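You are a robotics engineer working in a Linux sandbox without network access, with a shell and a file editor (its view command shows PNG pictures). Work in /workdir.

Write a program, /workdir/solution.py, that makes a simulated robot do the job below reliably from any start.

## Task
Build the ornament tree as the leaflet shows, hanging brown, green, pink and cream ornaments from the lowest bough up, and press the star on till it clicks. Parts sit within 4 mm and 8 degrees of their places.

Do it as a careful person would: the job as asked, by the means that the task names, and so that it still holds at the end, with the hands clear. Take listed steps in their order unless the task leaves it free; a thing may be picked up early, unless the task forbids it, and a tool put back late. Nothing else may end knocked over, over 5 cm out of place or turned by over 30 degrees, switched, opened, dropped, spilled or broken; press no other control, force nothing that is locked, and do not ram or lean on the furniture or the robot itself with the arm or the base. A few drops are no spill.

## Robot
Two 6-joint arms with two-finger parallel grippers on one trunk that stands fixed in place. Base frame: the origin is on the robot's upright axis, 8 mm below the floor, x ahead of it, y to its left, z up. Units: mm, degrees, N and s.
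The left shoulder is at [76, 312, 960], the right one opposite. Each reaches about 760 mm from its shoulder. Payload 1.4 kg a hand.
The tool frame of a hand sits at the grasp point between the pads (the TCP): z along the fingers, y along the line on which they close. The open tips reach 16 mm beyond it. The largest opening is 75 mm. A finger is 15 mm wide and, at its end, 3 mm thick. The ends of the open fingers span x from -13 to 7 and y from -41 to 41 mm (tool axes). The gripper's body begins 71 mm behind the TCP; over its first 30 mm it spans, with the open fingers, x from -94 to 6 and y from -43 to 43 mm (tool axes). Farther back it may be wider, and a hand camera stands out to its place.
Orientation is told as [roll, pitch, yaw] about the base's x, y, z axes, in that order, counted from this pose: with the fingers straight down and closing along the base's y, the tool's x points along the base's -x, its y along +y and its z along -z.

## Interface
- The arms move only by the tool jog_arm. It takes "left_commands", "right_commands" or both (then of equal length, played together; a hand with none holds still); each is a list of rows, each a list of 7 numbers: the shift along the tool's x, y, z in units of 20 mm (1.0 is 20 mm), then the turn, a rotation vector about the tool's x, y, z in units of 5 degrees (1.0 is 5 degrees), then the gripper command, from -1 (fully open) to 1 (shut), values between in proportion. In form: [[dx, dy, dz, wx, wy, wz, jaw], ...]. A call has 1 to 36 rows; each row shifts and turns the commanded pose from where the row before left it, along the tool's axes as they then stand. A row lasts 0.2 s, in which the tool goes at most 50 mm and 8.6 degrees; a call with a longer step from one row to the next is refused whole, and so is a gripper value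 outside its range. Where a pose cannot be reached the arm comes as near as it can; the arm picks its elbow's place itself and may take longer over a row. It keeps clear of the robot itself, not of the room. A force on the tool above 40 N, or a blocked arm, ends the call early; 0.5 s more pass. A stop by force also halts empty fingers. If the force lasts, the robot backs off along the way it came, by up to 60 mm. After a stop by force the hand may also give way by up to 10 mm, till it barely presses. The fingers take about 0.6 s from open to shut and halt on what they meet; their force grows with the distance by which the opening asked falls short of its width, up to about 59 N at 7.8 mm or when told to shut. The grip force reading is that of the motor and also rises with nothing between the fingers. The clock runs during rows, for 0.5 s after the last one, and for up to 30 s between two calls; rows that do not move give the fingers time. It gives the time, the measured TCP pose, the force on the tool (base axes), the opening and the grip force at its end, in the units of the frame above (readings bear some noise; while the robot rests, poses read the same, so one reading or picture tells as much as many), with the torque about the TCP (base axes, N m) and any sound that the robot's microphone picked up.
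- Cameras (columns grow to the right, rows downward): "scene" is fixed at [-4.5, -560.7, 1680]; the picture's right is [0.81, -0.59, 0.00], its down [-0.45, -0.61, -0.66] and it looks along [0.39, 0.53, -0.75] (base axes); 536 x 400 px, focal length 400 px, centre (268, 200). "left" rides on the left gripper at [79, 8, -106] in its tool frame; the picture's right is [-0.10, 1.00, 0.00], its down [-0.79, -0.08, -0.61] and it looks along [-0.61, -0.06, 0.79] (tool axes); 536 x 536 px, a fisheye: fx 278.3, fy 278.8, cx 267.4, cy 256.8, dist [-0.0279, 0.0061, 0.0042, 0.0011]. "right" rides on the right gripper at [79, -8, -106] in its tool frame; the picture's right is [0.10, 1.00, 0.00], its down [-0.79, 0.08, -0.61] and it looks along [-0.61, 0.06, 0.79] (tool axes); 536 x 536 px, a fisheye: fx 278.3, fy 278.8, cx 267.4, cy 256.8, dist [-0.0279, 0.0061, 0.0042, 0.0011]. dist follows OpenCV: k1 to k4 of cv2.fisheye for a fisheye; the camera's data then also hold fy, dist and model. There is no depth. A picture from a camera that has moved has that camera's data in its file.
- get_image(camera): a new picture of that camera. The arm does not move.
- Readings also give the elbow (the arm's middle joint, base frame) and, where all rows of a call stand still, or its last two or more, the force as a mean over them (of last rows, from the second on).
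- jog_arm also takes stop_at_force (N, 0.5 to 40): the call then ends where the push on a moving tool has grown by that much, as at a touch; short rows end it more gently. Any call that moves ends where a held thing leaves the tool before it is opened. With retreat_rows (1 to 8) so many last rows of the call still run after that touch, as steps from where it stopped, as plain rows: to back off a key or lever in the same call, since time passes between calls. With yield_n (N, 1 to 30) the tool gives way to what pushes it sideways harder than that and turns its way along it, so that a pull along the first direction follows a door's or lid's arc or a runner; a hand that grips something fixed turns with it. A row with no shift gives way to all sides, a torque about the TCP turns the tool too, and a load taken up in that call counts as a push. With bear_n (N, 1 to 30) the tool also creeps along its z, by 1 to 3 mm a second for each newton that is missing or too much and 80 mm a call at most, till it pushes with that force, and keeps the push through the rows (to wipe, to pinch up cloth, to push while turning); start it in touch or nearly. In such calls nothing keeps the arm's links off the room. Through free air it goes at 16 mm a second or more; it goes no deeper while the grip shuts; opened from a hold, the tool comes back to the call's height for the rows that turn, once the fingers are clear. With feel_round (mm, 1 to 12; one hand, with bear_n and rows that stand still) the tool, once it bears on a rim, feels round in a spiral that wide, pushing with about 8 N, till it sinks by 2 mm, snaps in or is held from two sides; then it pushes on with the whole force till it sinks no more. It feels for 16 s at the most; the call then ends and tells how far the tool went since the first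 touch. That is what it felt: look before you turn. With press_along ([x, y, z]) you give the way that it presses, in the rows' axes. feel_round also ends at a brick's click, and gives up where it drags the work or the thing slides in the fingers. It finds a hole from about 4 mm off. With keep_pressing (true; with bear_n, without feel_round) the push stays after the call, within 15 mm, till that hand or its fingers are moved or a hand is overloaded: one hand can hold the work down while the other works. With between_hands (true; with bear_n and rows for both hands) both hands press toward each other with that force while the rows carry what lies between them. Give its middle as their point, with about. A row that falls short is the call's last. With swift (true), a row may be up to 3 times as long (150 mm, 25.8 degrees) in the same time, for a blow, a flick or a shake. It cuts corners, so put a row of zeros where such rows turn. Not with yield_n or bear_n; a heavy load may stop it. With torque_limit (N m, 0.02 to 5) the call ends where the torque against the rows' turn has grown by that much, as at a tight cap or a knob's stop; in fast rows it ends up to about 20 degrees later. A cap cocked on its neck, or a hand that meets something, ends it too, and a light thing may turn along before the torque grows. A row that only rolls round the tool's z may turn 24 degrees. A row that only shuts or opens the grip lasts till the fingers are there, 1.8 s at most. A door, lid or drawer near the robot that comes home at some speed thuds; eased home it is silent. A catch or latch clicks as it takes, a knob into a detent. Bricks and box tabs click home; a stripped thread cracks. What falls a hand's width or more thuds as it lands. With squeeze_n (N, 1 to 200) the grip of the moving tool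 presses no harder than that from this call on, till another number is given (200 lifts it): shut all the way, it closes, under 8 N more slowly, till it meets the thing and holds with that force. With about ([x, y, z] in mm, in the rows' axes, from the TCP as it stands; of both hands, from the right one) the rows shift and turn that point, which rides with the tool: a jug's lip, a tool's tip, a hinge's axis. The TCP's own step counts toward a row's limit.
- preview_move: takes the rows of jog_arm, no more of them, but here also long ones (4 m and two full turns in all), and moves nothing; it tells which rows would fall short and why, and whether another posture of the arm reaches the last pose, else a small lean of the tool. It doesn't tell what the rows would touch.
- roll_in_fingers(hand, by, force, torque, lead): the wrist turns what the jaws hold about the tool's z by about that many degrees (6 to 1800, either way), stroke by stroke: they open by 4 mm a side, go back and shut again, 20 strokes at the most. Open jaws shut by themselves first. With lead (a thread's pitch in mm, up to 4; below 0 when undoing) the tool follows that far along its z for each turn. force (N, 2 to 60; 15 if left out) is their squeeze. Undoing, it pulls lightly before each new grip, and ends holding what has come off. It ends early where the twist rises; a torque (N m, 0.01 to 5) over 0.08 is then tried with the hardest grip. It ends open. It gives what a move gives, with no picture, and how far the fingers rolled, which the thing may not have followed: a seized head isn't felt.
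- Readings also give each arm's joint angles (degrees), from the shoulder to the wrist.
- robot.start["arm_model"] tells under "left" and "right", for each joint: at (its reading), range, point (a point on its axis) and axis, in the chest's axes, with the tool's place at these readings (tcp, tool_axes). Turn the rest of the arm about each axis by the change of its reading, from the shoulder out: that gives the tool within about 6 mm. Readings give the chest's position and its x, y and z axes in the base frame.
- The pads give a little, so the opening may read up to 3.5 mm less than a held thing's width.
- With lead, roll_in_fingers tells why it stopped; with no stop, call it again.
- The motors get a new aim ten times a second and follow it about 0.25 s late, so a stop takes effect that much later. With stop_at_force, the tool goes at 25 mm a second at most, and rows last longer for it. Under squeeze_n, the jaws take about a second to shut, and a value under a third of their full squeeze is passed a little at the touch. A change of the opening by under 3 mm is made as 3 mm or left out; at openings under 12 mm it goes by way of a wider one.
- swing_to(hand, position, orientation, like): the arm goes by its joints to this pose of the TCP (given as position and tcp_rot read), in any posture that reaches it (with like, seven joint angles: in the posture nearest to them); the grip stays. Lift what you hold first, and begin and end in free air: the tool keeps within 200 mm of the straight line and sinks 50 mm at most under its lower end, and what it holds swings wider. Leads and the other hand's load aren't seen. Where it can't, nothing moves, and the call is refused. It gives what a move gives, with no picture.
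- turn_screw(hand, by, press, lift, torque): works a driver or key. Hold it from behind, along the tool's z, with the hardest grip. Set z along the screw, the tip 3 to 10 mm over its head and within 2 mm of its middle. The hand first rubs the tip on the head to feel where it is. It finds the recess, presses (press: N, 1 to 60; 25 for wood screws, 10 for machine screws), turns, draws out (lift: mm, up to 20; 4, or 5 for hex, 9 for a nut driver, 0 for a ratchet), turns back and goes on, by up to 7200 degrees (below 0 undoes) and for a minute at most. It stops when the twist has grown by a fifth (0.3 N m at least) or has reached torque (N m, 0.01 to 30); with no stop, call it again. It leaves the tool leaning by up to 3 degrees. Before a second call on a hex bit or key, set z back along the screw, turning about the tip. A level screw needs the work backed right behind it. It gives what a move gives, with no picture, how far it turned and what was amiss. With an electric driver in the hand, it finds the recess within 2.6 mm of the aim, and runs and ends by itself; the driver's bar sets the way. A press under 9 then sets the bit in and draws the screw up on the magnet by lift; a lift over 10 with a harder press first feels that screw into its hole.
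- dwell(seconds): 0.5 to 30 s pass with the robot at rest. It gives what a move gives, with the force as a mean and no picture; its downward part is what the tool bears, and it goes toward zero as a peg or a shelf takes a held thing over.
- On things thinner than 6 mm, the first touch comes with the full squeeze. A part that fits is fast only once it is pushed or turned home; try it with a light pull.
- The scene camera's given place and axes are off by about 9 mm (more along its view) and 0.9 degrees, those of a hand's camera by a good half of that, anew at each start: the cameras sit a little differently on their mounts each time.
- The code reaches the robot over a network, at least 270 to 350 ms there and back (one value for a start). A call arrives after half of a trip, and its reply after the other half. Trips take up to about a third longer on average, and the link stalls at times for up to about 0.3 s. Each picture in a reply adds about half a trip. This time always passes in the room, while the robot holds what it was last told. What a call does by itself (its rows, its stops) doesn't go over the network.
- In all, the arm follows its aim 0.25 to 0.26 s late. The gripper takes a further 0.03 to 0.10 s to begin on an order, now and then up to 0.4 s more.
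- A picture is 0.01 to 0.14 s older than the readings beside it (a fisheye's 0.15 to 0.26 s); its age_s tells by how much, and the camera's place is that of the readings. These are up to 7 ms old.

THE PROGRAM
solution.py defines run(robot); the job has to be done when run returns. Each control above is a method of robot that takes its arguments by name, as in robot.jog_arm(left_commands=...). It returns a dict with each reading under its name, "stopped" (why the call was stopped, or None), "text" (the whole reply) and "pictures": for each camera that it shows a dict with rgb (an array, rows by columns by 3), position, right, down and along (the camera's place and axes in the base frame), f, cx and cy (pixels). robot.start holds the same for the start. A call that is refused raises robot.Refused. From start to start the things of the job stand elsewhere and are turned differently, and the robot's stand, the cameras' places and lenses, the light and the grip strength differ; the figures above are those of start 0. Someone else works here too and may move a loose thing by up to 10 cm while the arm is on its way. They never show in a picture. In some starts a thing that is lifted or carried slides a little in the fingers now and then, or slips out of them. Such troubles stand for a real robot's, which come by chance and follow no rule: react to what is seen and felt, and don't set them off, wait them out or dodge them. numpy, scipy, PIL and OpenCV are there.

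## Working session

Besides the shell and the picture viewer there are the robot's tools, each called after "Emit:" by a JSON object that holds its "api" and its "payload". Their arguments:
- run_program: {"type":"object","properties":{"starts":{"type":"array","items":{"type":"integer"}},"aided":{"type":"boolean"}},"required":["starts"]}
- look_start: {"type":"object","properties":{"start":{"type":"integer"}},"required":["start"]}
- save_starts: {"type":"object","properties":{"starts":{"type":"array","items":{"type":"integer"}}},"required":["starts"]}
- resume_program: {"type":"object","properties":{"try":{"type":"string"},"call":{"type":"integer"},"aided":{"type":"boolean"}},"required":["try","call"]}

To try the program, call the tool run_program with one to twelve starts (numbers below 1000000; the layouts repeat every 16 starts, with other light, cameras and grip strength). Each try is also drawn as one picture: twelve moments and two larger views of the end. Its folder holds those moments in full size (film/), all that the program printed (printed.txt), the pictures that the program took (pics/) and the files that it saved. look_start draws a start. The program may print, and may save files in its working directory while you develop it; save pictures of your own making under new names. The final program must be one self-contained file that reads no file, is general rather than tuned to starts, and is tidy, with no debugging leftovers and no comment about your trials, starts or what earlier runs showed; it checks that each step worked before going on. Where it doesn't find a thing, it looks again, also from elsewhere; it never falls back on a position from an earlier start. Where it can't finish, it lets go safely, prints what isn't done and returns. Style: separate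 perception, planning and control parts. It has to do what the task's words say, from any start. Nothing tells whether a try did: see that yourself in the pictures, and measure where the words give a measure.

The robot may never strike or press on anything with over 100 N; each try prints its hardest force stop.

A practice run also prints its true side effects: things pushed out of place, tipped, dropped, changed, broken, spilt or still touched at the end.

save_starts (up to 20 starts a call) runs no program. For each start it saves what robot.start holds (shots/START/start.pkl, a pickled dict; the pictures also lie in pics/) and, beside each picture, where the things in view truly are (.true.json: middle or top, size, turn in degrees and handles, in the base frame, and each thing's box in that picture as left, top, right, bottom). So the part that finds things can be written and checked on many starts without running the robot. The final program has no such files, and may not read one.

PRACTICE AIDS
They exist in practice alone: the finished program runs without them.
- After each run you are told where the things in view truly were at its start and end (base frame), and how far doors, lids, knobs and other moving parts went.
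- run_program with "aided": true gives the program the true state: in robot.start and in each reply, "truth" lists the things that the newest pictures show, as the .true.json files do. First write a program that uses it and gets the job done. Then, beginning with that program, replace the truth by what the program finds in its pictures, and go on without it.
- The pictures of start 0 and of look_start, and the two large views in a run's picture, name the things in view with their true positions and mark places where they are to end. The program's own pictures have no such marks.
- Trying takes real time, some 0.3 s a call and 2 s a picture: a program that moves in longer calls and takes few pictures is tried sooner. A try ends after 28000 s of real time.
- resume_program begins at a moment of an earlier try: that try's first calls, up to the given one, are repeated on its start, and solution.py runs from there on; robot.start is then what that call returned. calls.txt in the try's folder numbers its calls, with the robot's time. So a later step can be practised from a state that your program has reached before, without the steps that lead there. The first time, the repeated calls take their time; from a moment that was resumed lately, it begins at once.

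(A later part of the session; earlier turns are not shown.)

View /workdir/v/d.png

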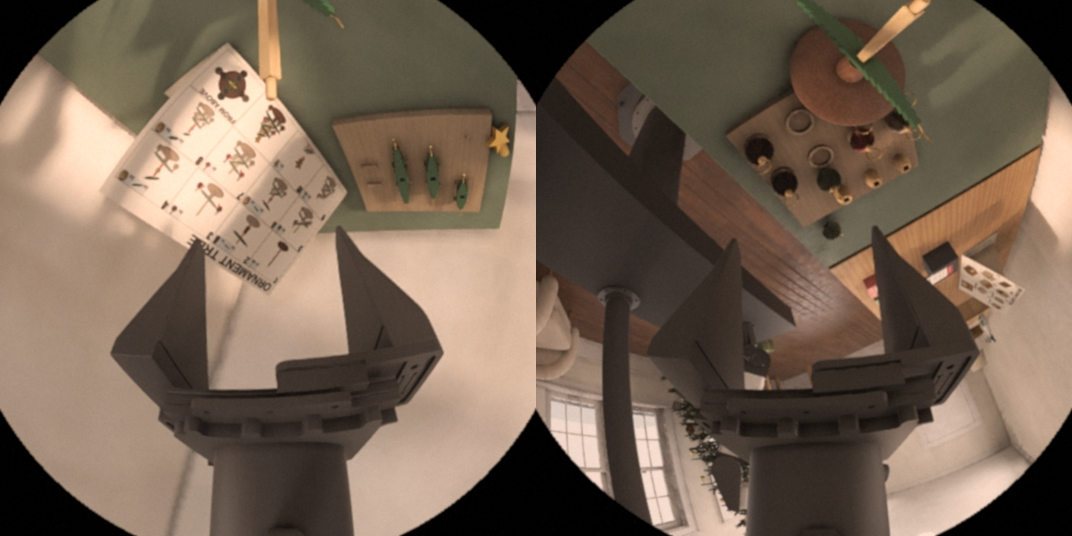

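```bash
cd /workdir && wc -l src/*.py && cat src/p_job.py
```

```text
   266 src/a_core.py
   148 src/b_cam.py
    57 src/base.py
   166 src/c_cal.py
   211 src/d_fit.py
     3 src/dog.py
    16 src/e1.py
    26 src/e2.py
    28 src/e3.py
    14 src/e4.py
    15 src/e5.py
    49 src/e6.py
    15 src/e7.py
    21 src/e8.py
   152 src/e_kit.py
   194 src/f_find.py
   224 src/g_world.py
   214 src/h_plan.py
   337 src/i_grasp.py
   120 src/m_ctl.py
    69 src/n_crew.py
   152 src/o_scout.py
   296 src/p_job.py
    69 src/x.py
    21 src/x12.py
    17 src/y1.py
    24 src/y2.py
    48 src/y3.py
  2972 total
# =============================================================================
# The job: building
# =============================================================================

SQUEEZE = {"trunk": 30, "bead": 30, "bough": 200, "ornament": 4, "star": 200}
LEEWAYS = (0, 3, 6)
PATIENCE = 8


class Builder(Scout):
    def __init__(self, robot):
        super().__init__(robot)
        # The step at which the part in hand was last brought to the tree, and the setbacks since it was taken up.
        self.tried, self.fumbles = None, 0

    def planners(self, steps, without=None):
        """Planners that put up with more and more makeshifts."""
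        world, models = self.world, [arm.model for arm in self.arms]
        anchors = {step: world.anchor(step) for step in steps}
        return (Planner(models, anchors, world.blocks(without), world.table, self.random, leeway) for leeway in LEEWAYS)

    def grip(self, arm, kind, grasp):
        arm.shut(SQUEEZE[kind.family])
        if not 0.55 * grasp.width[0] < arm.opening < grasp.width[0] + 6:
            arm.open_to(grasp.width[0] + SPARE)
            arm.move(withdrawn(arm.tool, [APPROACH])[0], touching=True)
            raise Setback(f"the {arm.hand} hand missed the {kind.name}")
        arm.load, arm.grasp, self.views = Part(kind, inverse(grasp.tool[0])), grasp, []

    def let_go(self, arm):
        """Opens a hand and draws it straight back, the farther the more room there is."""
        arm.load = None
        arm.open_to(arm.grasp.width[0] + SPARE)
        way = withdrawn(arm.tool, APPROACH + 15 * np.arange(5))
        free = arm.space(self.blocks() + self.other(arm).obstacles).clearance(arm.model.solve(way[1:])) > MARGIN
        arm.move(way[np.argmin([*free, False])], touching=True)

    def take(self, arm, part, grasp):
        arm.open_to(grasp.width[0] + SPARE)
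        self.go(arm, arm.model.solve(lifted(part.pose @ grasp.tool[0], [APPROACH])[0]))
        guess = best_fit([Guess(part.kind.shape, part.pose, (2.5, 2.5, 1, 0.5, 0.5, 1))], [arm.picture()], 6, EXACT)
        if guess.merit < FAINT:
            raise Setback(f"the {part.kind.name} is no longer where it was")
        arm.reach(*lifted(guess.pose @ grasp.tool[0], [30, 0]))
        self.grip(arm, part.kind, grasp)
        self.world.loose.remove(part)
        self.fumbles, arm.load.spin_known = 0, part.spin_known
        arm.move(raised(arm.tool, PIN + 4), lifted(arm.tool, [APPROACH])[0], touching=True)

    def fetch(self, steps):
        part = self.find(steps[0].kind)
        part.refusals += 1
        for planner in self.planners(steps, part):
            if choice := planner.pick(part, self.world.bed(part)):
                merit, model, grasp = choice
                print('PICK', model.side, round(merit, 1), planner.leeway, grasp.tool[0, :3, 3].round(), grasp.tool[0, :3, 1], grasp.tool[0, :3, 2])
                self.take(self.arms[model.side < 0], part, grasp)
                for _ in range(3):
                    if not self.holder.load.spin_known:
                        self.hold_out(self.holder, planner)
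                return
        raise Setback(f"found no way to take the {part.kind.name} to its place")

    def hold_out(self, arm, planner):
        """Shows a held part to the other hand's camera, to see how it lies in the fingers."""
        postures, merit = planner.offers(arm.model)
        poses, room = arm.model.tool(postures) @ arm.load.pose, arm.space(self.blocks()).clearance(postures)
        away = norm(poses[:, :2, 3] - self.world.stand[:2, 3])
        self.go(arm, postures[np.argmax(merit + room / 10 + np.minimum(away, 250) / 80 + abs(poses[:, 2, 2]))])
        self.watch(arm)
        self.regard(arm, unsure=True)

    def hand_over(self, giver, planner, meeting):
        """Passes a part on, unless it turns out to lie in the fingers so that the hand-over has to be planned anew."""
        taker, load, grasp = self.other(giver), giver.load, meeting.grasp

        def goal(*distances):
            return withdrawn(inverse(self.discord) @ giver.tool @ load.pose @ grasp.tool[0], distances)

        self.go(giver, meeting.joints)
        taker.open_to(grasp.gape[0])
        self.watch(giver)
        self.regard(giver, unsure=True)
        if planner.still_meets(giver.model, giver.hold, meeting):
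            self.go(taker, taker.model.solve(goal(APPROACH)[0]))
            self.regard(giver)
        if planner.still_meets(giver.model, giver.hold, meeting):
            taker.reach(*goal(35, 0))
            self.grip(taker, load.kind, grasp)
            self.let_go(giver)

    def put_down(self, arm):
        load = arm.load
        tool = unloading(arm.model, load, arm.opening, self.blocks(), self.world.table, self.random)
        self.go(arm, arm.model.solve(lifted(tool, [APPROACH])[0]))
        arm.feel(straight(arm.tool, tool, 5), stop_at_force=12)
        self.world.loose.append(Part(load.kind, arm.tool @ load.pose))
        self.tried = None
        self.let_go(arm)

    def tools_along(self, arm, route):
        return self.world.anchor(route.step) @ route.way @ inverse(arm.load.pose)

    def aim_at(self, arm, route, unsure=False):
        """The tool's poses along a route, from both hands' pictures of the held part and the tree."""
        scaffold = self.world.scaffold(route.step)
        self.world.adopt(route.step, scaffold, *self.regard(arm, scaffold, unsure))
        return self.tools_along(arm, route)

    def line_up(self, arm, planner, route):
        """Steers the held part to the start of a route and gives the tool's poses along it; None if its grasp won't do."""
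        for tolerance in np.array([0, 1, 1.3, 1.6, 2]) * (2 if route.step.limb else 1):
            tools = self.aim_at(arm, route, unsure=not tolerance)
            miss = twist_between(arm.tool, tools[0])
            print('HOVER', miss.round(1))
            if norm(miss / [2, 2, 4, 3, 3, 3]) < tolerance:
                return tools
            if norm(miss) > 20 or planner.placing(arm.model, arm.hold, route, strict=False)[0] == -np.inf:
                return None
            arm.move(tools[0], rest=1)
        raise Setback(f"the {route.step.kind.name} does not line up with its place")

    def enter(self, arm, route, rim, vigour):
        """Works a part's hole over the post or the pin, and gives the tool's pose at the part's seat."""
        round_hole = route.step.kind is STAR
        arm.reach(raised(rim, 4 if round_hole else PIN + 4), step=4)
        arm.move(raised(rim, 3), step=4)
        axis = frame(self.world.stand[:3, 3])
        poses = axis @ stirring(vigour, 0 if round_hole else WIGGLE) @ inverse(axis) @ rim
        arm.feel(poses[arm.model.slack(arm.model.solve(poses)) > 1], push=1.5, rest=1)
        _, rim, seat = self.aim_at(arm, route) @ arm.load.pose
        part = arm.tool @ arm.load.pose
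        print('ENTRY', twist_between(rim, part).round(1))
        if part[2, 3] > rim[2, 3] - 4.8 or norm((part - rim)[:2, 3]) > 4:
            raise Setback(f"the {route.step.kind.name} did not go onto the post")
        return raised(arm.tool, seat[2, 3] - part[2, 3])

    def thread(self, arm, seat):
        """Lets a part down the post, as far as the arm can, in a hold too loose to jam: a bough just rests on the lower finger."""
        way = straight(arm.tool, raised(seat, 4), 6)
        way = way[np.minimum.accumulate(arm.model.slack(arm.model.solve(way))) > 1]
        self.make_room(arm, np.vstack([arm.joints, arm.model.solve(way)]))
        kind, arm.load = arm.load.kind, None
        if kind.family == "bough":
            arm.open_to(arm.opening + 8)
        for easing in (0, 4, 4):
            way = way[way[:, 2, 3] < arm.tool[2, 3] - 2 * easing]
            if not len(way) or arm.feel([raised(arm.tool, easing), *way], squeeze_n=5, stop_at_force=12):
                break
        print('SEAT', twist_between(seat, arm.tool).round(1))

    def press_on(self, arm, seat):
        push = 0
        for harder in STAR_PUSHES:
            if arm.clicked or not arm.feel([seat] * 3, np.linspace(push, harder, 4)[1:]):
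                break
            push = harder
            print('PRESS', push, twist_between(seat, arm.tool).round(1))
        arm.feel([seat] * 4, np.linspace(push, 0, 5)[1:])
        if not arm.clicked:
            raise Setback("the star did not click")

    def mount(self, arm, route, tools, vigour):
        if route.step.limb:
            arm.move(tools[1], step=5)
            arm.move(raised(tools[2], 1), step=3)
        elif route.step.kind is STAR:
            arm.clicked = False
            self.press_on(arm, self.enter(arm, route, tools[1], vigour))
        else:
            self.thread(arm, self.enter(arm, route, tools[1], vigour))

    def place(self, arm, planner, route):
        """Puts the held part on the tree, unless it turns out to lie in the fingers so that the route won't do."""
        step, tools = route.step, self.tools_along(arm, route)
        self.go(arm, arm.model.solve(tools[0]))
        goal = apply(self.world.anchor(step), apply(route.way[1], (RING_HEIGHT + 8) * EZ) if step.limb else (PIN + 4) * EZ)
        self.watch(arm, [goal] * 4, arm.space([]).obstacles(arm.model.solve(raised(tools[1], -10))))
        for vigour in (1, 1.4, 1.8):
            tools = self.line_up(arm, planner, route)
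            if tools is None:
                return
            try:
                self.tried = step
                self.mount(arm, route, tools, vigour)
                return self.let_go(arm)
            except Setback as setback:
                if not arm.load:
                    return self.let_go(arm)
                print(f"Trying again: {setback}.")
                arm.move(raised(arm.tool, tools[0][2, 3] - arm.tool[2, 3]), tools[0], step=4, touching=True)
        raise Setback(f"the {step.kind.name} keeps catching")

    def deliver(self, steps):
        """Takes the held part one move nearer to its place: onto the tree if that can be done, else into the other hand."""
        arm = self.holder
        for planner in self.planners(steps):
            if route := planner.route_for(arm.model, arm.hold):
                print('ROUTE', arm.hand, route.cost)
                return self.place(arm, planner, route)
            if meeting := planner.meeting(arm.model, arm.hold):
                g = meeting.grasp
                print('PASS', round(meeting.merit, 1), g.tool[0, :3, 3].round(), g.tool[0, :3, 1], g.tool[0, :3, 2])
                return self.hand_over(arm, planner, meeting)
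        raise Setback(f"found no way to place the {arm.load.kind.name}")

    def recover(self, steps):
        """After a setback: finds out afresh what the hands hold and how the stand stands."""
        for arm in self.arms:
            if arm.load:
                arm.jog(arm.still(5))
            elif arm.jaw == 1:
                arm.open_to(arm.opening + SPARE)
        arm = self.holder
        if arm:
            self.fumbles += 1
            if self.fumbles > 3:
                return self.put_down(arm)
            self.hold_out(arm, next(self.planners(steps)))
        if arm or self.tried in steps:
            self.study_post()

    def advance(self, steps):
        """Does one of the steps."""
        if not self.holder:
            if self.tried in steps:
                if self.confirm(self.tried):
                    return
                if not self.tried.limb:
                    self.world.loose.append(Part(self.tried.kind, self.world.stand @ self.tried.way[1]))
            self.fetch(steps)
        for _ in range(7):
            if self.holder:
                self.deliver(steps)
        if self.holder:
            raise Setback(f"found no grasp in which to place the {steps[0].kind.name}")
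        if not self.confirm(self.tried):
            raise Setback(f"the {steps[0].kind.name} is not in its place")

    def choose_turn(self):
        """Settles which way round the boughs go on the square post."""
        world, models = self.world, [arm.model for arm in self.arms]
        world.stand = max(world.stand @ QUARTERS[:2], key=lambda stand: building_ease(models, world, stand, self.random))

    def undone(self, steps):
        return [step for step in steps if not self.world or step not in self.world.built]

    def complete(self, stage, setbacks):
        if setbacks:
            self.recover(self.undone(stage))
        for _ in self.undone(stage):
            print('=====', stage[0].kind.name, self.arms[0].reply['time_s'], round(time.process_time()), time.strftime('%T'))
            self.advance(self.undone(stage))

    def build(self, stages):
        persist(lambda setbacks: self.survey(4 * setbacks))
        persist(lambda _: self.study_post())
        persist(partial(self.complete, stages[0]))
        persist(lambda _: self.study_post())
        self.choose_turn()
        for _ in range(3):
            if any(map(self.undone, stages)):
                for stage in stages:
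                    persist(partial(self.complete, stage))
                persist(lambda _: self.review())

    def stand_clear(self, _):
        if self.holder:
            self.put_down(self.holder)
        for arm in self.arms:
            self.go(arm, PARKED)
            arm.open_to(75)


def persist(action):
    """Repeats an action, which is told the number of setbacks so far, till it works out or patience ends."""
    for setbacks in range(PATIENCE):
        try:
            return action(setbacks)
        except Setback as setback:
            print(f"Trying again: {setback}.")
    return action(PATIENCE)


def run(robot):
    builder, stages = Builder(robot), leaflet_stages()
    try:
        builder.build(stages)
    except Setback as setback:
        print(f"Giving up: {setback}.")
    try:
        persist(builder.stand_clear)
    except Setback as setback:
        print(f"The hands are not clear: {setback}.")
    undone = [step.kind.name for stage in stages for step in builder.undone(stage)]
    print(f"Not done: {', '.join(undone)}." if undone else "The tree is complete.")
```

```bash
cd /workdir && cat src/y3.py && cat src/i_grasp.py
```

```text
def old(d,amp=4):
    ph=np.linspace(0,6*np.pi,19);return np.concatenate([raised(frame(),[3]),raised(turn(EZ,amp*np.sin(ph)),np.linspace(0,-7,19)),raised(frame(),[-8,-9])])
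def tilt(d,T,side=2.5,amp=3):
    k=np.arange(31);f=lambda *v:np.interp(k,[0,4,10,25,30],v)
    return frame(f(1.3,1.3,-side,-side,0)[:,None]*d+f(3,-2,-2.5,-5,-9)[:,None]*EZ)@turn(np.cross(EZ,d),f(T,T,T,-2,0))@turn(EZ,f(0,0,amp,amp,0)*np.sin(k*np.pi/3))
_enter=Builder.enter
def _e(self,arm,route,rim,vigour):
    rng=np.random.default_rng(3);bough=route.step.kind.family=='bough'
    D=(self.world.stand@QUARTERS@turn(EZ,45))[:,:3,0];d=D[np.argmax(D@(apply(rim,np.array([-44,0,-166.]))-self.world.stand[:3,3]))]
    for k in range(9 if bough else 3):
        off=frame(1.0*rotation(rng.uniform(0,360)*EZ)@EX)@turn(EZ,rng.choice([-1.5,1.5]))
        for name,P in(('old',old(d)),('t4',tilt(d,4)),('t7',tilt(d,7,3.5,4)),('t4b',tilt(-d,5))):
            axis=frame(self.world.stand[:3,3]);P=axis@off@P@inverse(axis)@rim;P=P[arm.model.slack(arm.model.solve(P))>1]
            if len(P)<10: continue
            arm.reach(raised(rim,PIN+4),step=6);arm.move(raised(rim,10),P[0],step=4);z=arm.tool[2,3]
            arm.feel(P,push=1.5,rest=1);p0=arm.load.pose
            t=self.aim_at(arm,route)
            print('EXP',route.step.kind.family,name,twist_between(t[1]@arm.load.pose,arm.tool@arm.load.pose).round(1),float(len(P)),round(twist_between(p0,arm.load.pose)[4],1),self.world.stand[:2,3].round(1))
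            arm.feel(raised(t[1],[-5,-2,1,4,7]),push=-1.5)
            for _ in range(2): arm.move(t[0],step=5,touching=True,rest=1);t=self.aim_at(arm,route) if _==0 else t
            rim=t[1]
    return _enter(self,arm,route,rim,vigour)
DONE=set()
def _once(self,arm,route,rim,vigour):
    if route.step in DONE: return _enter(self,arm,route,rim,vigour)
    DONE.add(route.step);return _e(self,arm,route,rim,vigour)
Builder.enter=_once
_shut=Arm.shut
def _sh(self,f):
    _shut(self,f)
    if f<10:
        o=[(self.opening,self.reply[self.hand+'_grasp_force'])]
        for _ in range(3): _jog(self,self.still(2));o.append((self.opening,self.reply[self.hand+'_grasp_force']))
        print('GRIP',o)
Arm.shut=_sh
def _b(self,stages):
    persist(lambda n:self.survey(4*n));persist(lambda _:self.study_post());persist(partial(self.complete,stages[0]));persist(lambda _:self.study_post());self.choose_turn()
    try: persist(partial(self.complete,stages[1]))
    except Setback: persist(self.stand_clear)
    S=stages[-2];World.anchor=lambda self,step:self.stand
    for k in range(9):
        try:
            if not self.holder: self.recover(S);self.fetch(S)
            arm=self.holder;Pl=next(self.planners(S));m=next(Pl.meetings(arm.model,arm.hold,Pl.grasps.carrying),None)
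            if not m: break
            g=m.grasp;print('PASS',g.tool[0,:3,3].round(),g.tool[0,:3,1],g.tool[0,:3,2]);self.hand_over(arm,Pl,m)
        except Setback as e: print('Trying',e)
Builder.build=_b
# =============================================================================
# Planning: grasps, hand-overs and places
# =============================================================================

SPARE = 11.0
HOVER = 12.0
APPROACH = 45.0
WIGGLE = 4.0
STAR_PUSHES = (3, 6, 9, 13, 17, 21, 25, 29, 33)


@dataclass
class Grasps:
    """Tool poses in a part's frame, the spots and widths that they grip, and how good they are for carrying and placing."""

    tool: np.ndarray
    spot: np.ndarray
    width: np.ndarray
    carrying: np.ndarray
    placing: np.ndarray

    def __getitem__(self, index):
        return Grasps(*(values[index] for values in vars(self).values()))

    @property
    def gape(self):
        """How wide a hand opens to take the part from the other one."""
        return np.maximum(self.width + SPARE + 3, 30)


def hand_gaps(side, tools, openings, blocks):
    """The least distance from the blocks of a hand at each of the tool poses."""
    least, steps = np.zeros(len(tools)), np.round(openings / 2) * 2
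    for opening in np.unique(steps):
        chosen = np.flatnonzero(steps == opening)
        for batch in np.array_split(chosen, len(chosen) // 2000 + 1):
            least[batch] = gaps(carried_spheres(tools[batch], hand_spheres(side, opening)), blocks).min(-1)
    return least


@cache
def grasps_for(kind):
    """Random grasps of a kind of part, in which the hand touches it only with the pads."""
    random, count = np.random.default_rng(0), {"bough": 40000, "star": 24000}.get(kind.family, 10000)
    spin, depth, style = random.uniform([0, 2, 0], [360, 7, 1], (count, 3)).T
    spot, (slant, carrying, placing) = np.zeros((count, 3)), np.zeros((3, count))
    if kind.family == "bough":
        length, flat, askew = kind.shape.wires[0][0, 0], style < 0.2, style > 0.4
        spot[:, 0] = random.uniform(8 - length, length - 8, count) * np.where(askew, 1, random.random(count))
        spin = random.choice([0, 180], count)
        slant = askew * random.uniform(-40, 40, count) + flat * random.choice([-90, 90], count)
        across, lean = np.interp(abs(spot[:, 0]), [16, length], [25, 13]), np.radians(abs(slant))
        width = across * np.cos(lean) + 12 * np.sin(lean)
        # A slanted grip holds two opposite edges, of which one lies deeper between the fingers.
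        stagger = askew * abs(across * np.sin(lean) - 12 * np.cos(lean))
        depth = depth + 5 * ~flat - stagger / 2 * (lean > 0.2)
        carrying = -abs(spot[:, 0]) / np.where(flat, 80, 20) - askew * (1 + lean * 4)
        # Held by its edges, a bough would pivot in the fingers and jam on the post.
        placing = np.where(flat, -abs(spot[:, 0]) / 20, -np.inf)
    elif kind.family == "trunk":
        spot[:, 2] = random.uniform(-18, 23, count)
        width, carrying = 34 - 0.16 * spot[:, 2], -abs(spot[:, 2]) / 60
    elif kind.family == "bead":
        width = np.full(count, 31.0)
    elif kind.family == "star":
        # By the tube, by the faces, from notch to notch, or from a point to the opposite notch.
        style, point = np.digitize(style, [0.35, 0.5, 0.75]), 72 * random.integers(5, size=count)
        point, outward = point * (style > 1), np.choose(style, [random.uniform(-40, -32, count), random.uniform(0, 8, count), -12.5, 4])
        spot = outward[:, None] * (rotation(point[:, None] * EY) @ EZ)
        over = random.choice([0, 180], count)
        spin, slant = np.choose(style, [spin, over, 90, 90]), np.choose(style, [0, 0, point + over, point + over + 90])
        width, depth = np.choose(style, [20.0, 10, 35, 50]), depth + np.choose(style, [5, 4, 6, 6])
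        carrying, placing = np.choose(style, [0, 0, -2, -3]), np.choose(style, [0, -1, -np.inf, -np.inf])
    else:
        slant, width = random.normal(0, 4 if "drop" in kind.name else 30, count), np.full(count, ORNAMENT)
        carrying = -abs(slant) / 90
    tool = frame(spot) @ turn(EZ, spin) @ turn(EX, slant) @ turn(EY, random.uniform(0, 360, count)) @ frame(-depth[:, None] * EZ)
    return Grasps(tool, spot, width, carrying - (depth / 16) ** 2, placing)[hand_gaps(1, tool, width + 6, kind.blocks) > 0]


def lifted(tool, heights):
    """The tool drawn upward within the plane of its fingers."""
    closing = tool[..., :3, 1]
    return frame(np.asarray(heights, float)[:, None] * unit(EZ - closing * closing[..., 2:])[..., None, :]) @ tool[..., None, :, :]


def withdrawn(tool, distances):
    return tool[..., None, :, :] @ frame(-np.asarray(distances, float)[:, None] * EZ)


def stirring(vigour, wiggle):
    """Poses, relative to the rim of a hole, that rub over it to all sides while they sink slowly, and then go in."""
    share = np.linspace(0, 1, 33)
    waves = vigour * np.sin(2 * np.pi * share[:, None] * [5, 3.5, 2])
    shifts = np.column_stack([waves[:, :2] * (1 + 1.2 * share[:, None]), 1.5 - 7.5 * share])
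    return np.concatenate([frame(shifts) @ turn(EZ, wiggle * share * waves[:, 2]), raised(frame(), [-9, -11])])


def ease(model, legs, wanted, strict=True):
    """How easily an arm runs through legs (tool poses by grasp, openings, blocks), for the wanted grasps."""
    least_slack, least_room = (5, 1) if strict else (1.5, -2)
    slack, room = np.where(wanted, 99.0, -99.0), np.full(len(wanted), FAR)
    for tools, _, _ in legs:
        left = slack > least_slack
        slack[left] = np.minimum(slack[left], model.slack(model.solve(tools[left])).min(-1))
    for tools, openings, blocks in legs:
        steps = np.round(openings / 4) * 4
        for k, opening in itertools.product(range(tools.shape[1]), np.unique(steps)):
            left = (slack > least_slack) & (room > least_room) & (steps == opening)
            if left.any():
                room[left] = np.minimum(room[left], Space(model, blocks, opening).clearance(model.solve(tools[left, k])))
    merit = -5 / np.maximum(slack, 1) - 3 / np.maximum(room + 1, 1)
    return np.where((slack > least_slack) & (room > least_room), merit, -np.inf)


def varied(tools, merit, count, apart=25.0):
    """Indices of the best tool poses that differ clearly from each other."""
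    merit, chosen = merit.copy(), []
    marks = apply(tools, np.array([[0, 0, 0], [0, 0, -70], [70, 0, -70]]))
    while len(chosen) < count and merit.max() > -np.inf:
        chosen.append(merit.argmax())
        merit[norm(marks - marks[chosen[-1]]).max(-1) < apart] = -np.inf
    return np.array(chosen, int)


@dataclass(eq=False)
class Step:
    """One part's way onto the tree, as its poses in the stand's frame; an ornament's step names that of its bough."""

    kind: Kind
    way: np.ndarray
    limb: object = None

    def variants(self):
        """(cost, way): the way itself, and makeshifts that leave the part to swing or slide into its place."""
        if self.kind.family == "ornament":
            ring = frame(RING_HEIGHT * EZ)
            return [(norm(np.divide(turns, (11, 8, 8))), self.way @ ring @ frame(axes=rotation(turns)) @ inverse(ring))
                    for turns in itertools.product(range(-80, 81, 20), (-20, 0, 20), range(-34, 35, 17))]
        heights = {"bough": (0, 25, 70, 130), "star": (0,)}.get(self.kind.family, (0, 25))
        return [(height / 25, raised(self.way, [0, 0, height])) for height in heights
                if height < self.way[1, 2, 3] - self.way[2, 2, 3] - 12]


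@dataclass
class Route:
    step: Step
    way: np.ndarray
    cost: float


def hook_way(limb):
    """An ornament's poses in a bough's frame: before the hook's tip, round its dip, and hanging."""
    _, dip, tip = limb.shape.wires[0]
    return frame(np.array([tip + [HOVER, 0, -1], dip + [1, 0, 3], dip - (RING_RADIUS - 2) * EZ]) - RING_HEIGHT * EZ)


def leaflet_stages():
    """The leaflet's stages in their order; the steps within a stage may be taken in any order."""
    stages, height = [], DOME - POST
    for level, (limb, trinket) in enumerate(zip(BOUGHS, ORNAMENTS)):
        for kind in (BEAD if level else TRUNK, limb):
            way = frame((np.array([[PIN + HOVER], [0], [height]]) + kind.height / 2) * EZ) @ turn(EZ, 90 * level)
            stages.append([Step(kind, way)])
            height += kind.height
        stages.append([Step(trinket, way[-1] @ end @ hook_way(limb), stages[-1][0]) for end in limb.alike])
    return stages + [[Step(STAR, frame((np.array([[PIN + HOVER], [PIN], [0]]) + STAR_TUBE) * EZ))]]


@dataclass
class Meeting:
    """A hand-over: the giver's posture and the taker's grasp."""

    merit: float
    joints: np.ndarray
    grasp: Grasps


class Planner:
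    """Finds how a part gets to one of its places: in one hand, or passed from hand to hand.

    The anchors tell, for each step that may be taken, the frame in which its way counts.
    """

    def __init__(self, models, anchors, blocks, table, random, leeway=0.0):
        self.models, self.anchors, self.blocks, self.table, self.random = models, anchors, blocks, table, random
        routes = [Route(step, way @ alike, cost) for step in anchors for cost, way in step.variants() for alike in step.kind.alike]
        self.routes, self.kind, self.leeway = sorted(routes, key=lambda route: route.cost), routes[0].step.kind, leeway
        self.grasps = grasps_for(self.kind)
        self.placeable, self.offers = cache(self.placeable), cache(self.offers)

    def partner(self, model):
        return self.models[model is self.models[0]]

    def placing(self, model, grasps, route, strict=True):
        """For each grasp, the merit of taking the part along a route and letting go of it."""
        way = self.anchors[route.step] @ route.way
        dense = np.concatenate([way[:1]] + [straight(a, b, 25) for a, b in itertools.pairwise(way)])[::-1]
        wanted = grasps.placing > -np.inf
        if self.kind is STAR:
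            pressing = model.solve(way[-1] @ grasps.tool)
            wanted &= model.slack(pressing + STAR_PUSHES[-1] * model.give(pressing)) > 3 * strict
        elif self.kind.family == "ornament":
            wanted &= gaps(carried_spheres(dense, self.kind.spheres[:1]), self.blocks).min() > -5
        else:
            dense = np.concatenate([dense, way[1] @ turn(EZ, [WIGGLE, -WIGGLE])])
        leaving = withdrawn(way[-1] @ grasps.tool, [0, 15, 30, APPROACH])
        legs = [(dense @ grasps.tool[:, None], grasps.width, self.blocks),
                (leaving, grasps.width + SPARE, self.blocks + Part(self.kind, way[-1]).blocks)]
        return grasps.placing - route.cost + ease(model, legs, wanted, strict)

    def placeable(self, model):
        merits = [self.placing(model, self.grasps, route) for route in self.routes if route.cost <= self.leeway]
        return self.grasps.carrying + np.max(merits, 0)

    def route_for(self, model, grasp):
        """The best route for an arm that holds the part like this; None if there is none."""
        best, chosen = -np.inf, None
        for route in self.routes:
            if route.cost < min(-best, self.leeway + 3) and (merit := self.placing(model, grasp, route, strict=False)[0]) > best:
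                best, chosen = merit, route
        return chosen

    def offers(self, model, count=2500):
        """Postures in which an arm may hold a part out to the other one, and their merits."""
        places = self.random.uniform([300, -130, 880], [540, 130, 1160], (count, 3))
        pitch, roll, spin = self.random.uniform([-135, -80, -112], [0, 80, 112], (count, 3)).T
        joints = model.solve(frame(places) @ tool_axes(bearing(places - model.base[:3, 3]), pitch, roll) @ turn(EZ, spin))
        inland = (self.table.half - abs(apply(inverse(self.table.pose), places)))[:, :2].min(1)
        merit = -5 / np.maximum(model.slack(joints), 1) + np.minimum(inland - 200, 0) / 150 - (places[:, 2] - 880) / 600
        good = Space(model, self.blocks).clearance(joints) > 25
        return joints[good], merit[good]

    def finger_room(self, giver, held, taken):
        """The least gap between the two hands as the taker comes in and the giver draws back."""
        between, room = inverse(held.tool) @ taken.tool, FAR
        for opening, back, ahead in ((0, 0, (0, 20, APPROACH)), (SPARE, 0, (0,)), (SPARE, 20, (0,)), (SPARE, APPROACH, (0,))):
            hand = [Cluster(carried_spheres(frame(-back * EZ), hand_spheres(giver.side, round(held.width[0] + opening))))]
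            for distance in ahead:
                tools = between @ frame(-distance * EZ)
                room = np.minimum(room, hand_gaps(-giver.side, tools, taken.width if opening else taken.gape, hand))
        return room

    def arm_room(self, giver, held, meeting):
        """The least gap round the arms at a hand-over, but for that between the hands."""
        taker, tool = self.partner(giver), giver.tool(meeting.joints)
        giving = Space(giver, self.blocks, held.width[0], carried_spheres(inverse(held.tool[0]), self.kind.spheres))
        taking = Space(taker, self.blocks)
        joints = taker.solve(withdrawn(tool @ inverse(held.tool[0]) @ meeting.grasp.tool[0], [0, APPROACH]))
        room = min(giving.clearance(giver.solve(withdrawn(tool, [0, APPROACH]))).min(), taking.clearance(joints).min())
        if room < 0:
            return room
        spheres, (links, hand) = taking.spheres(taker.links(joints)), giving.obstacles(meeting.joints)
        return min(room, gaps(spheres, [links]).min(), gaps(spheres[:, :ARM_SPHERES], [hand]).min())

    def still_meets(self, giver, held, meeting):
        return self.finger_room(giver, held, meeting.grasp)[0] > 1.5 and self.arm_room(giver, held, meeting) > 8

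    def meetings(self, giver, held, merit):
        """Hand-overs from a grasp to grasps of the other hand with the given merits, the better ones first."""
        taker, (postures, offer_merit) = self.partner(giver), self.offers(giver)
        if self.kind.family == "bough":
            # Seen end on, a bough is hard to aim at.
            merit = merit + np.minimum(norm(apply(self.grasps.tool, CAMERA)[:, 1:]) - 80, 0) / 25
        chosen = np.union1d(varied(self.grasps.tool, merit, 200, 12), varied(self.grasps.tool, merit, 150, 45))
        room = self.finger_room(giver, held, self.grasps[chosen])
        chosen, merit = chosen[room > 4], merit[chosen[room > 4]] - 8 / room[room > 4]
        parts = giver.tool(postures) @ inverse(held.tool[0])
        for k in varied(self.grasps.tool[chosen], merit, 40) if len(chosen) else ():
            taken = self.grasps[chosen[k:k + 1]]
            slack = taker.slack(taker.solve(withdrawn(parts @ taken.tool[0], [0, APPROACH]))).min(-1)
            total = np.where(slack > 8, merit[k] + offer_merit - 10 / np.maximum(slack, 1), -np.inf)
            meetings = (Meeting(total[p], postures[p], taken) for p in np.argsort(-total)[:min(5, np.count_nonzero(slack > 8))])
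            yield from itertools.islice((meeting for meeting in meetings if self.arm_room(giver, held, meeting) > 18), 1)

    def meeting(self, giver, held, twice=True):
        """The best hand-over after which the taker can place the part, or else pass it back for that."""
        taker = self.partner(giver)
        found = list(itertools.islice(self.meetings(giver, held, self.placeable(taker)), 4))
        if twice and not found:
            for meeting in itertools.islice(self.meetings(giver, held, self.grasps.carrying + self.grasps.placing), 8):
                if second := self.meeting(taker, meeting.grasp, twice=False):
                    found.append(Meeting(meeting.merit + second.merit, meeting.joints, meeting.grasp))
        return max(found, key=lambda meeting: meeting.merit, default=None)

    def picking(self, model, part, bed):
        tools, width, blocks = lifted(part.pose @ self.grasps.tool, [0, 20, APPROACH]), self.grasps.width, self.blocks + bed
        return ease(model, [(tools, width + SPARE, blocks), (tools[:, :1], width, blocks)], width > 0)

    def pick(self, part, bed):
        """(merit, arm model, grasp) for taking up a loose part with as few hand-overs as may be; None if there is none."""
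        picking = {model: self.picking(model, part, bed) for model in self.models}
        direct = {model: merit + self.placeable(model) for model, merit in picking.items() if merit.max() > -np.inf}
        options = [(merit.max(), model, merit.argmax()) for model, merit in direct.items() if merit.max() > -np.inf]
        for twice in (False, True):
            if max((merit for merit, _, _ in options), default=-np.inf) > (-np.inf if twice else -5):
                break
            for model, merit in picking.items():
                for k in varied(self.grasps.tool, merit + self.grasps.carrying, 2 if twice else 6):
                    if meeting := self.meeting(model, self.grasps[[k]], twice):
                        options.append((merit[k] + self.grasps.carrying[k] + meeting.merit, model, k))
        if options:
            merit, model, k = max(options, key=lambda option: option[0])
            return merit, model, self.grasps[[k]]


def building_ease(models, world, stand, random):
    """How easily the arms reach all places of a tree that is turned like this stand."""
    blocks, total = world.blocks(), 0.0
    for step in itertools.chain(*leaflet_stages()):
        if step.kind.family in ("bough", "ornament"):
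            planner = Planner(models, {step: stand}, blocks, world.table, random)
            total += max(*(planner.placeable(model).max() for model in models), -10)
            if step.kind.family == "ornament" and gaps(carried_spheres(stand @ step.way, step.kind.spheres), world.blocks()).min() < 0:
                total -= 50
        blocks = blocks + Part(step.kind, stand @ step.way[-1]).blocks
    return total


def unloading(model, load, opening, blocks, table, random, count=6000):
    """A tool pose in which a held part all but rests on a free spot of the table."""
    kind = load.kind
    spots = apply(table.pose, random.uniform(-1, 1, (count, 3)) * (table.half - 90) * [1, 1, 0] + table.half * EZ)
    tilt, drop = random.exponential(8, count), 2 + random.exponential(6, count)
    poses = turn(EZ, random.uniform(0, 360, count)) @ turn(EX, tilt) @ turn(EZ, random.uniform(0, 360, count))
    poses = poses @ random.choice(kind.rests.reshape(-1, 4, 4), count) @ random.choice(kind.alike, count)
    poses = frame(spots) @ raised(poses, drop - kind.lowest(poses))
    room = gaps(carried_spheres(poses, kind.spheres), [block for block in blocks if block is not table]).min(-1)
    tools = poses @ inverse(load.pose)
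    legs = [(np.concatenate([lifted(tools, [0, APPROACH]), withdrawn(tools, [APPROACH])], 1), np.full(count, opening + SPARE), blocks)]
    stretch = abs(norm((spots - model.base[:3, 3])[:, :2]) - 360)
    merit = ease(model, legs, room > 10) + room / 15 - tilt / 8 - drop / 5 - (stretch / 70) ** 2
    if merit.max() == -np.inf:
        raise Setback(f"found no place to put the {kind.name} down")
    return tools[merit.argmax()]
```

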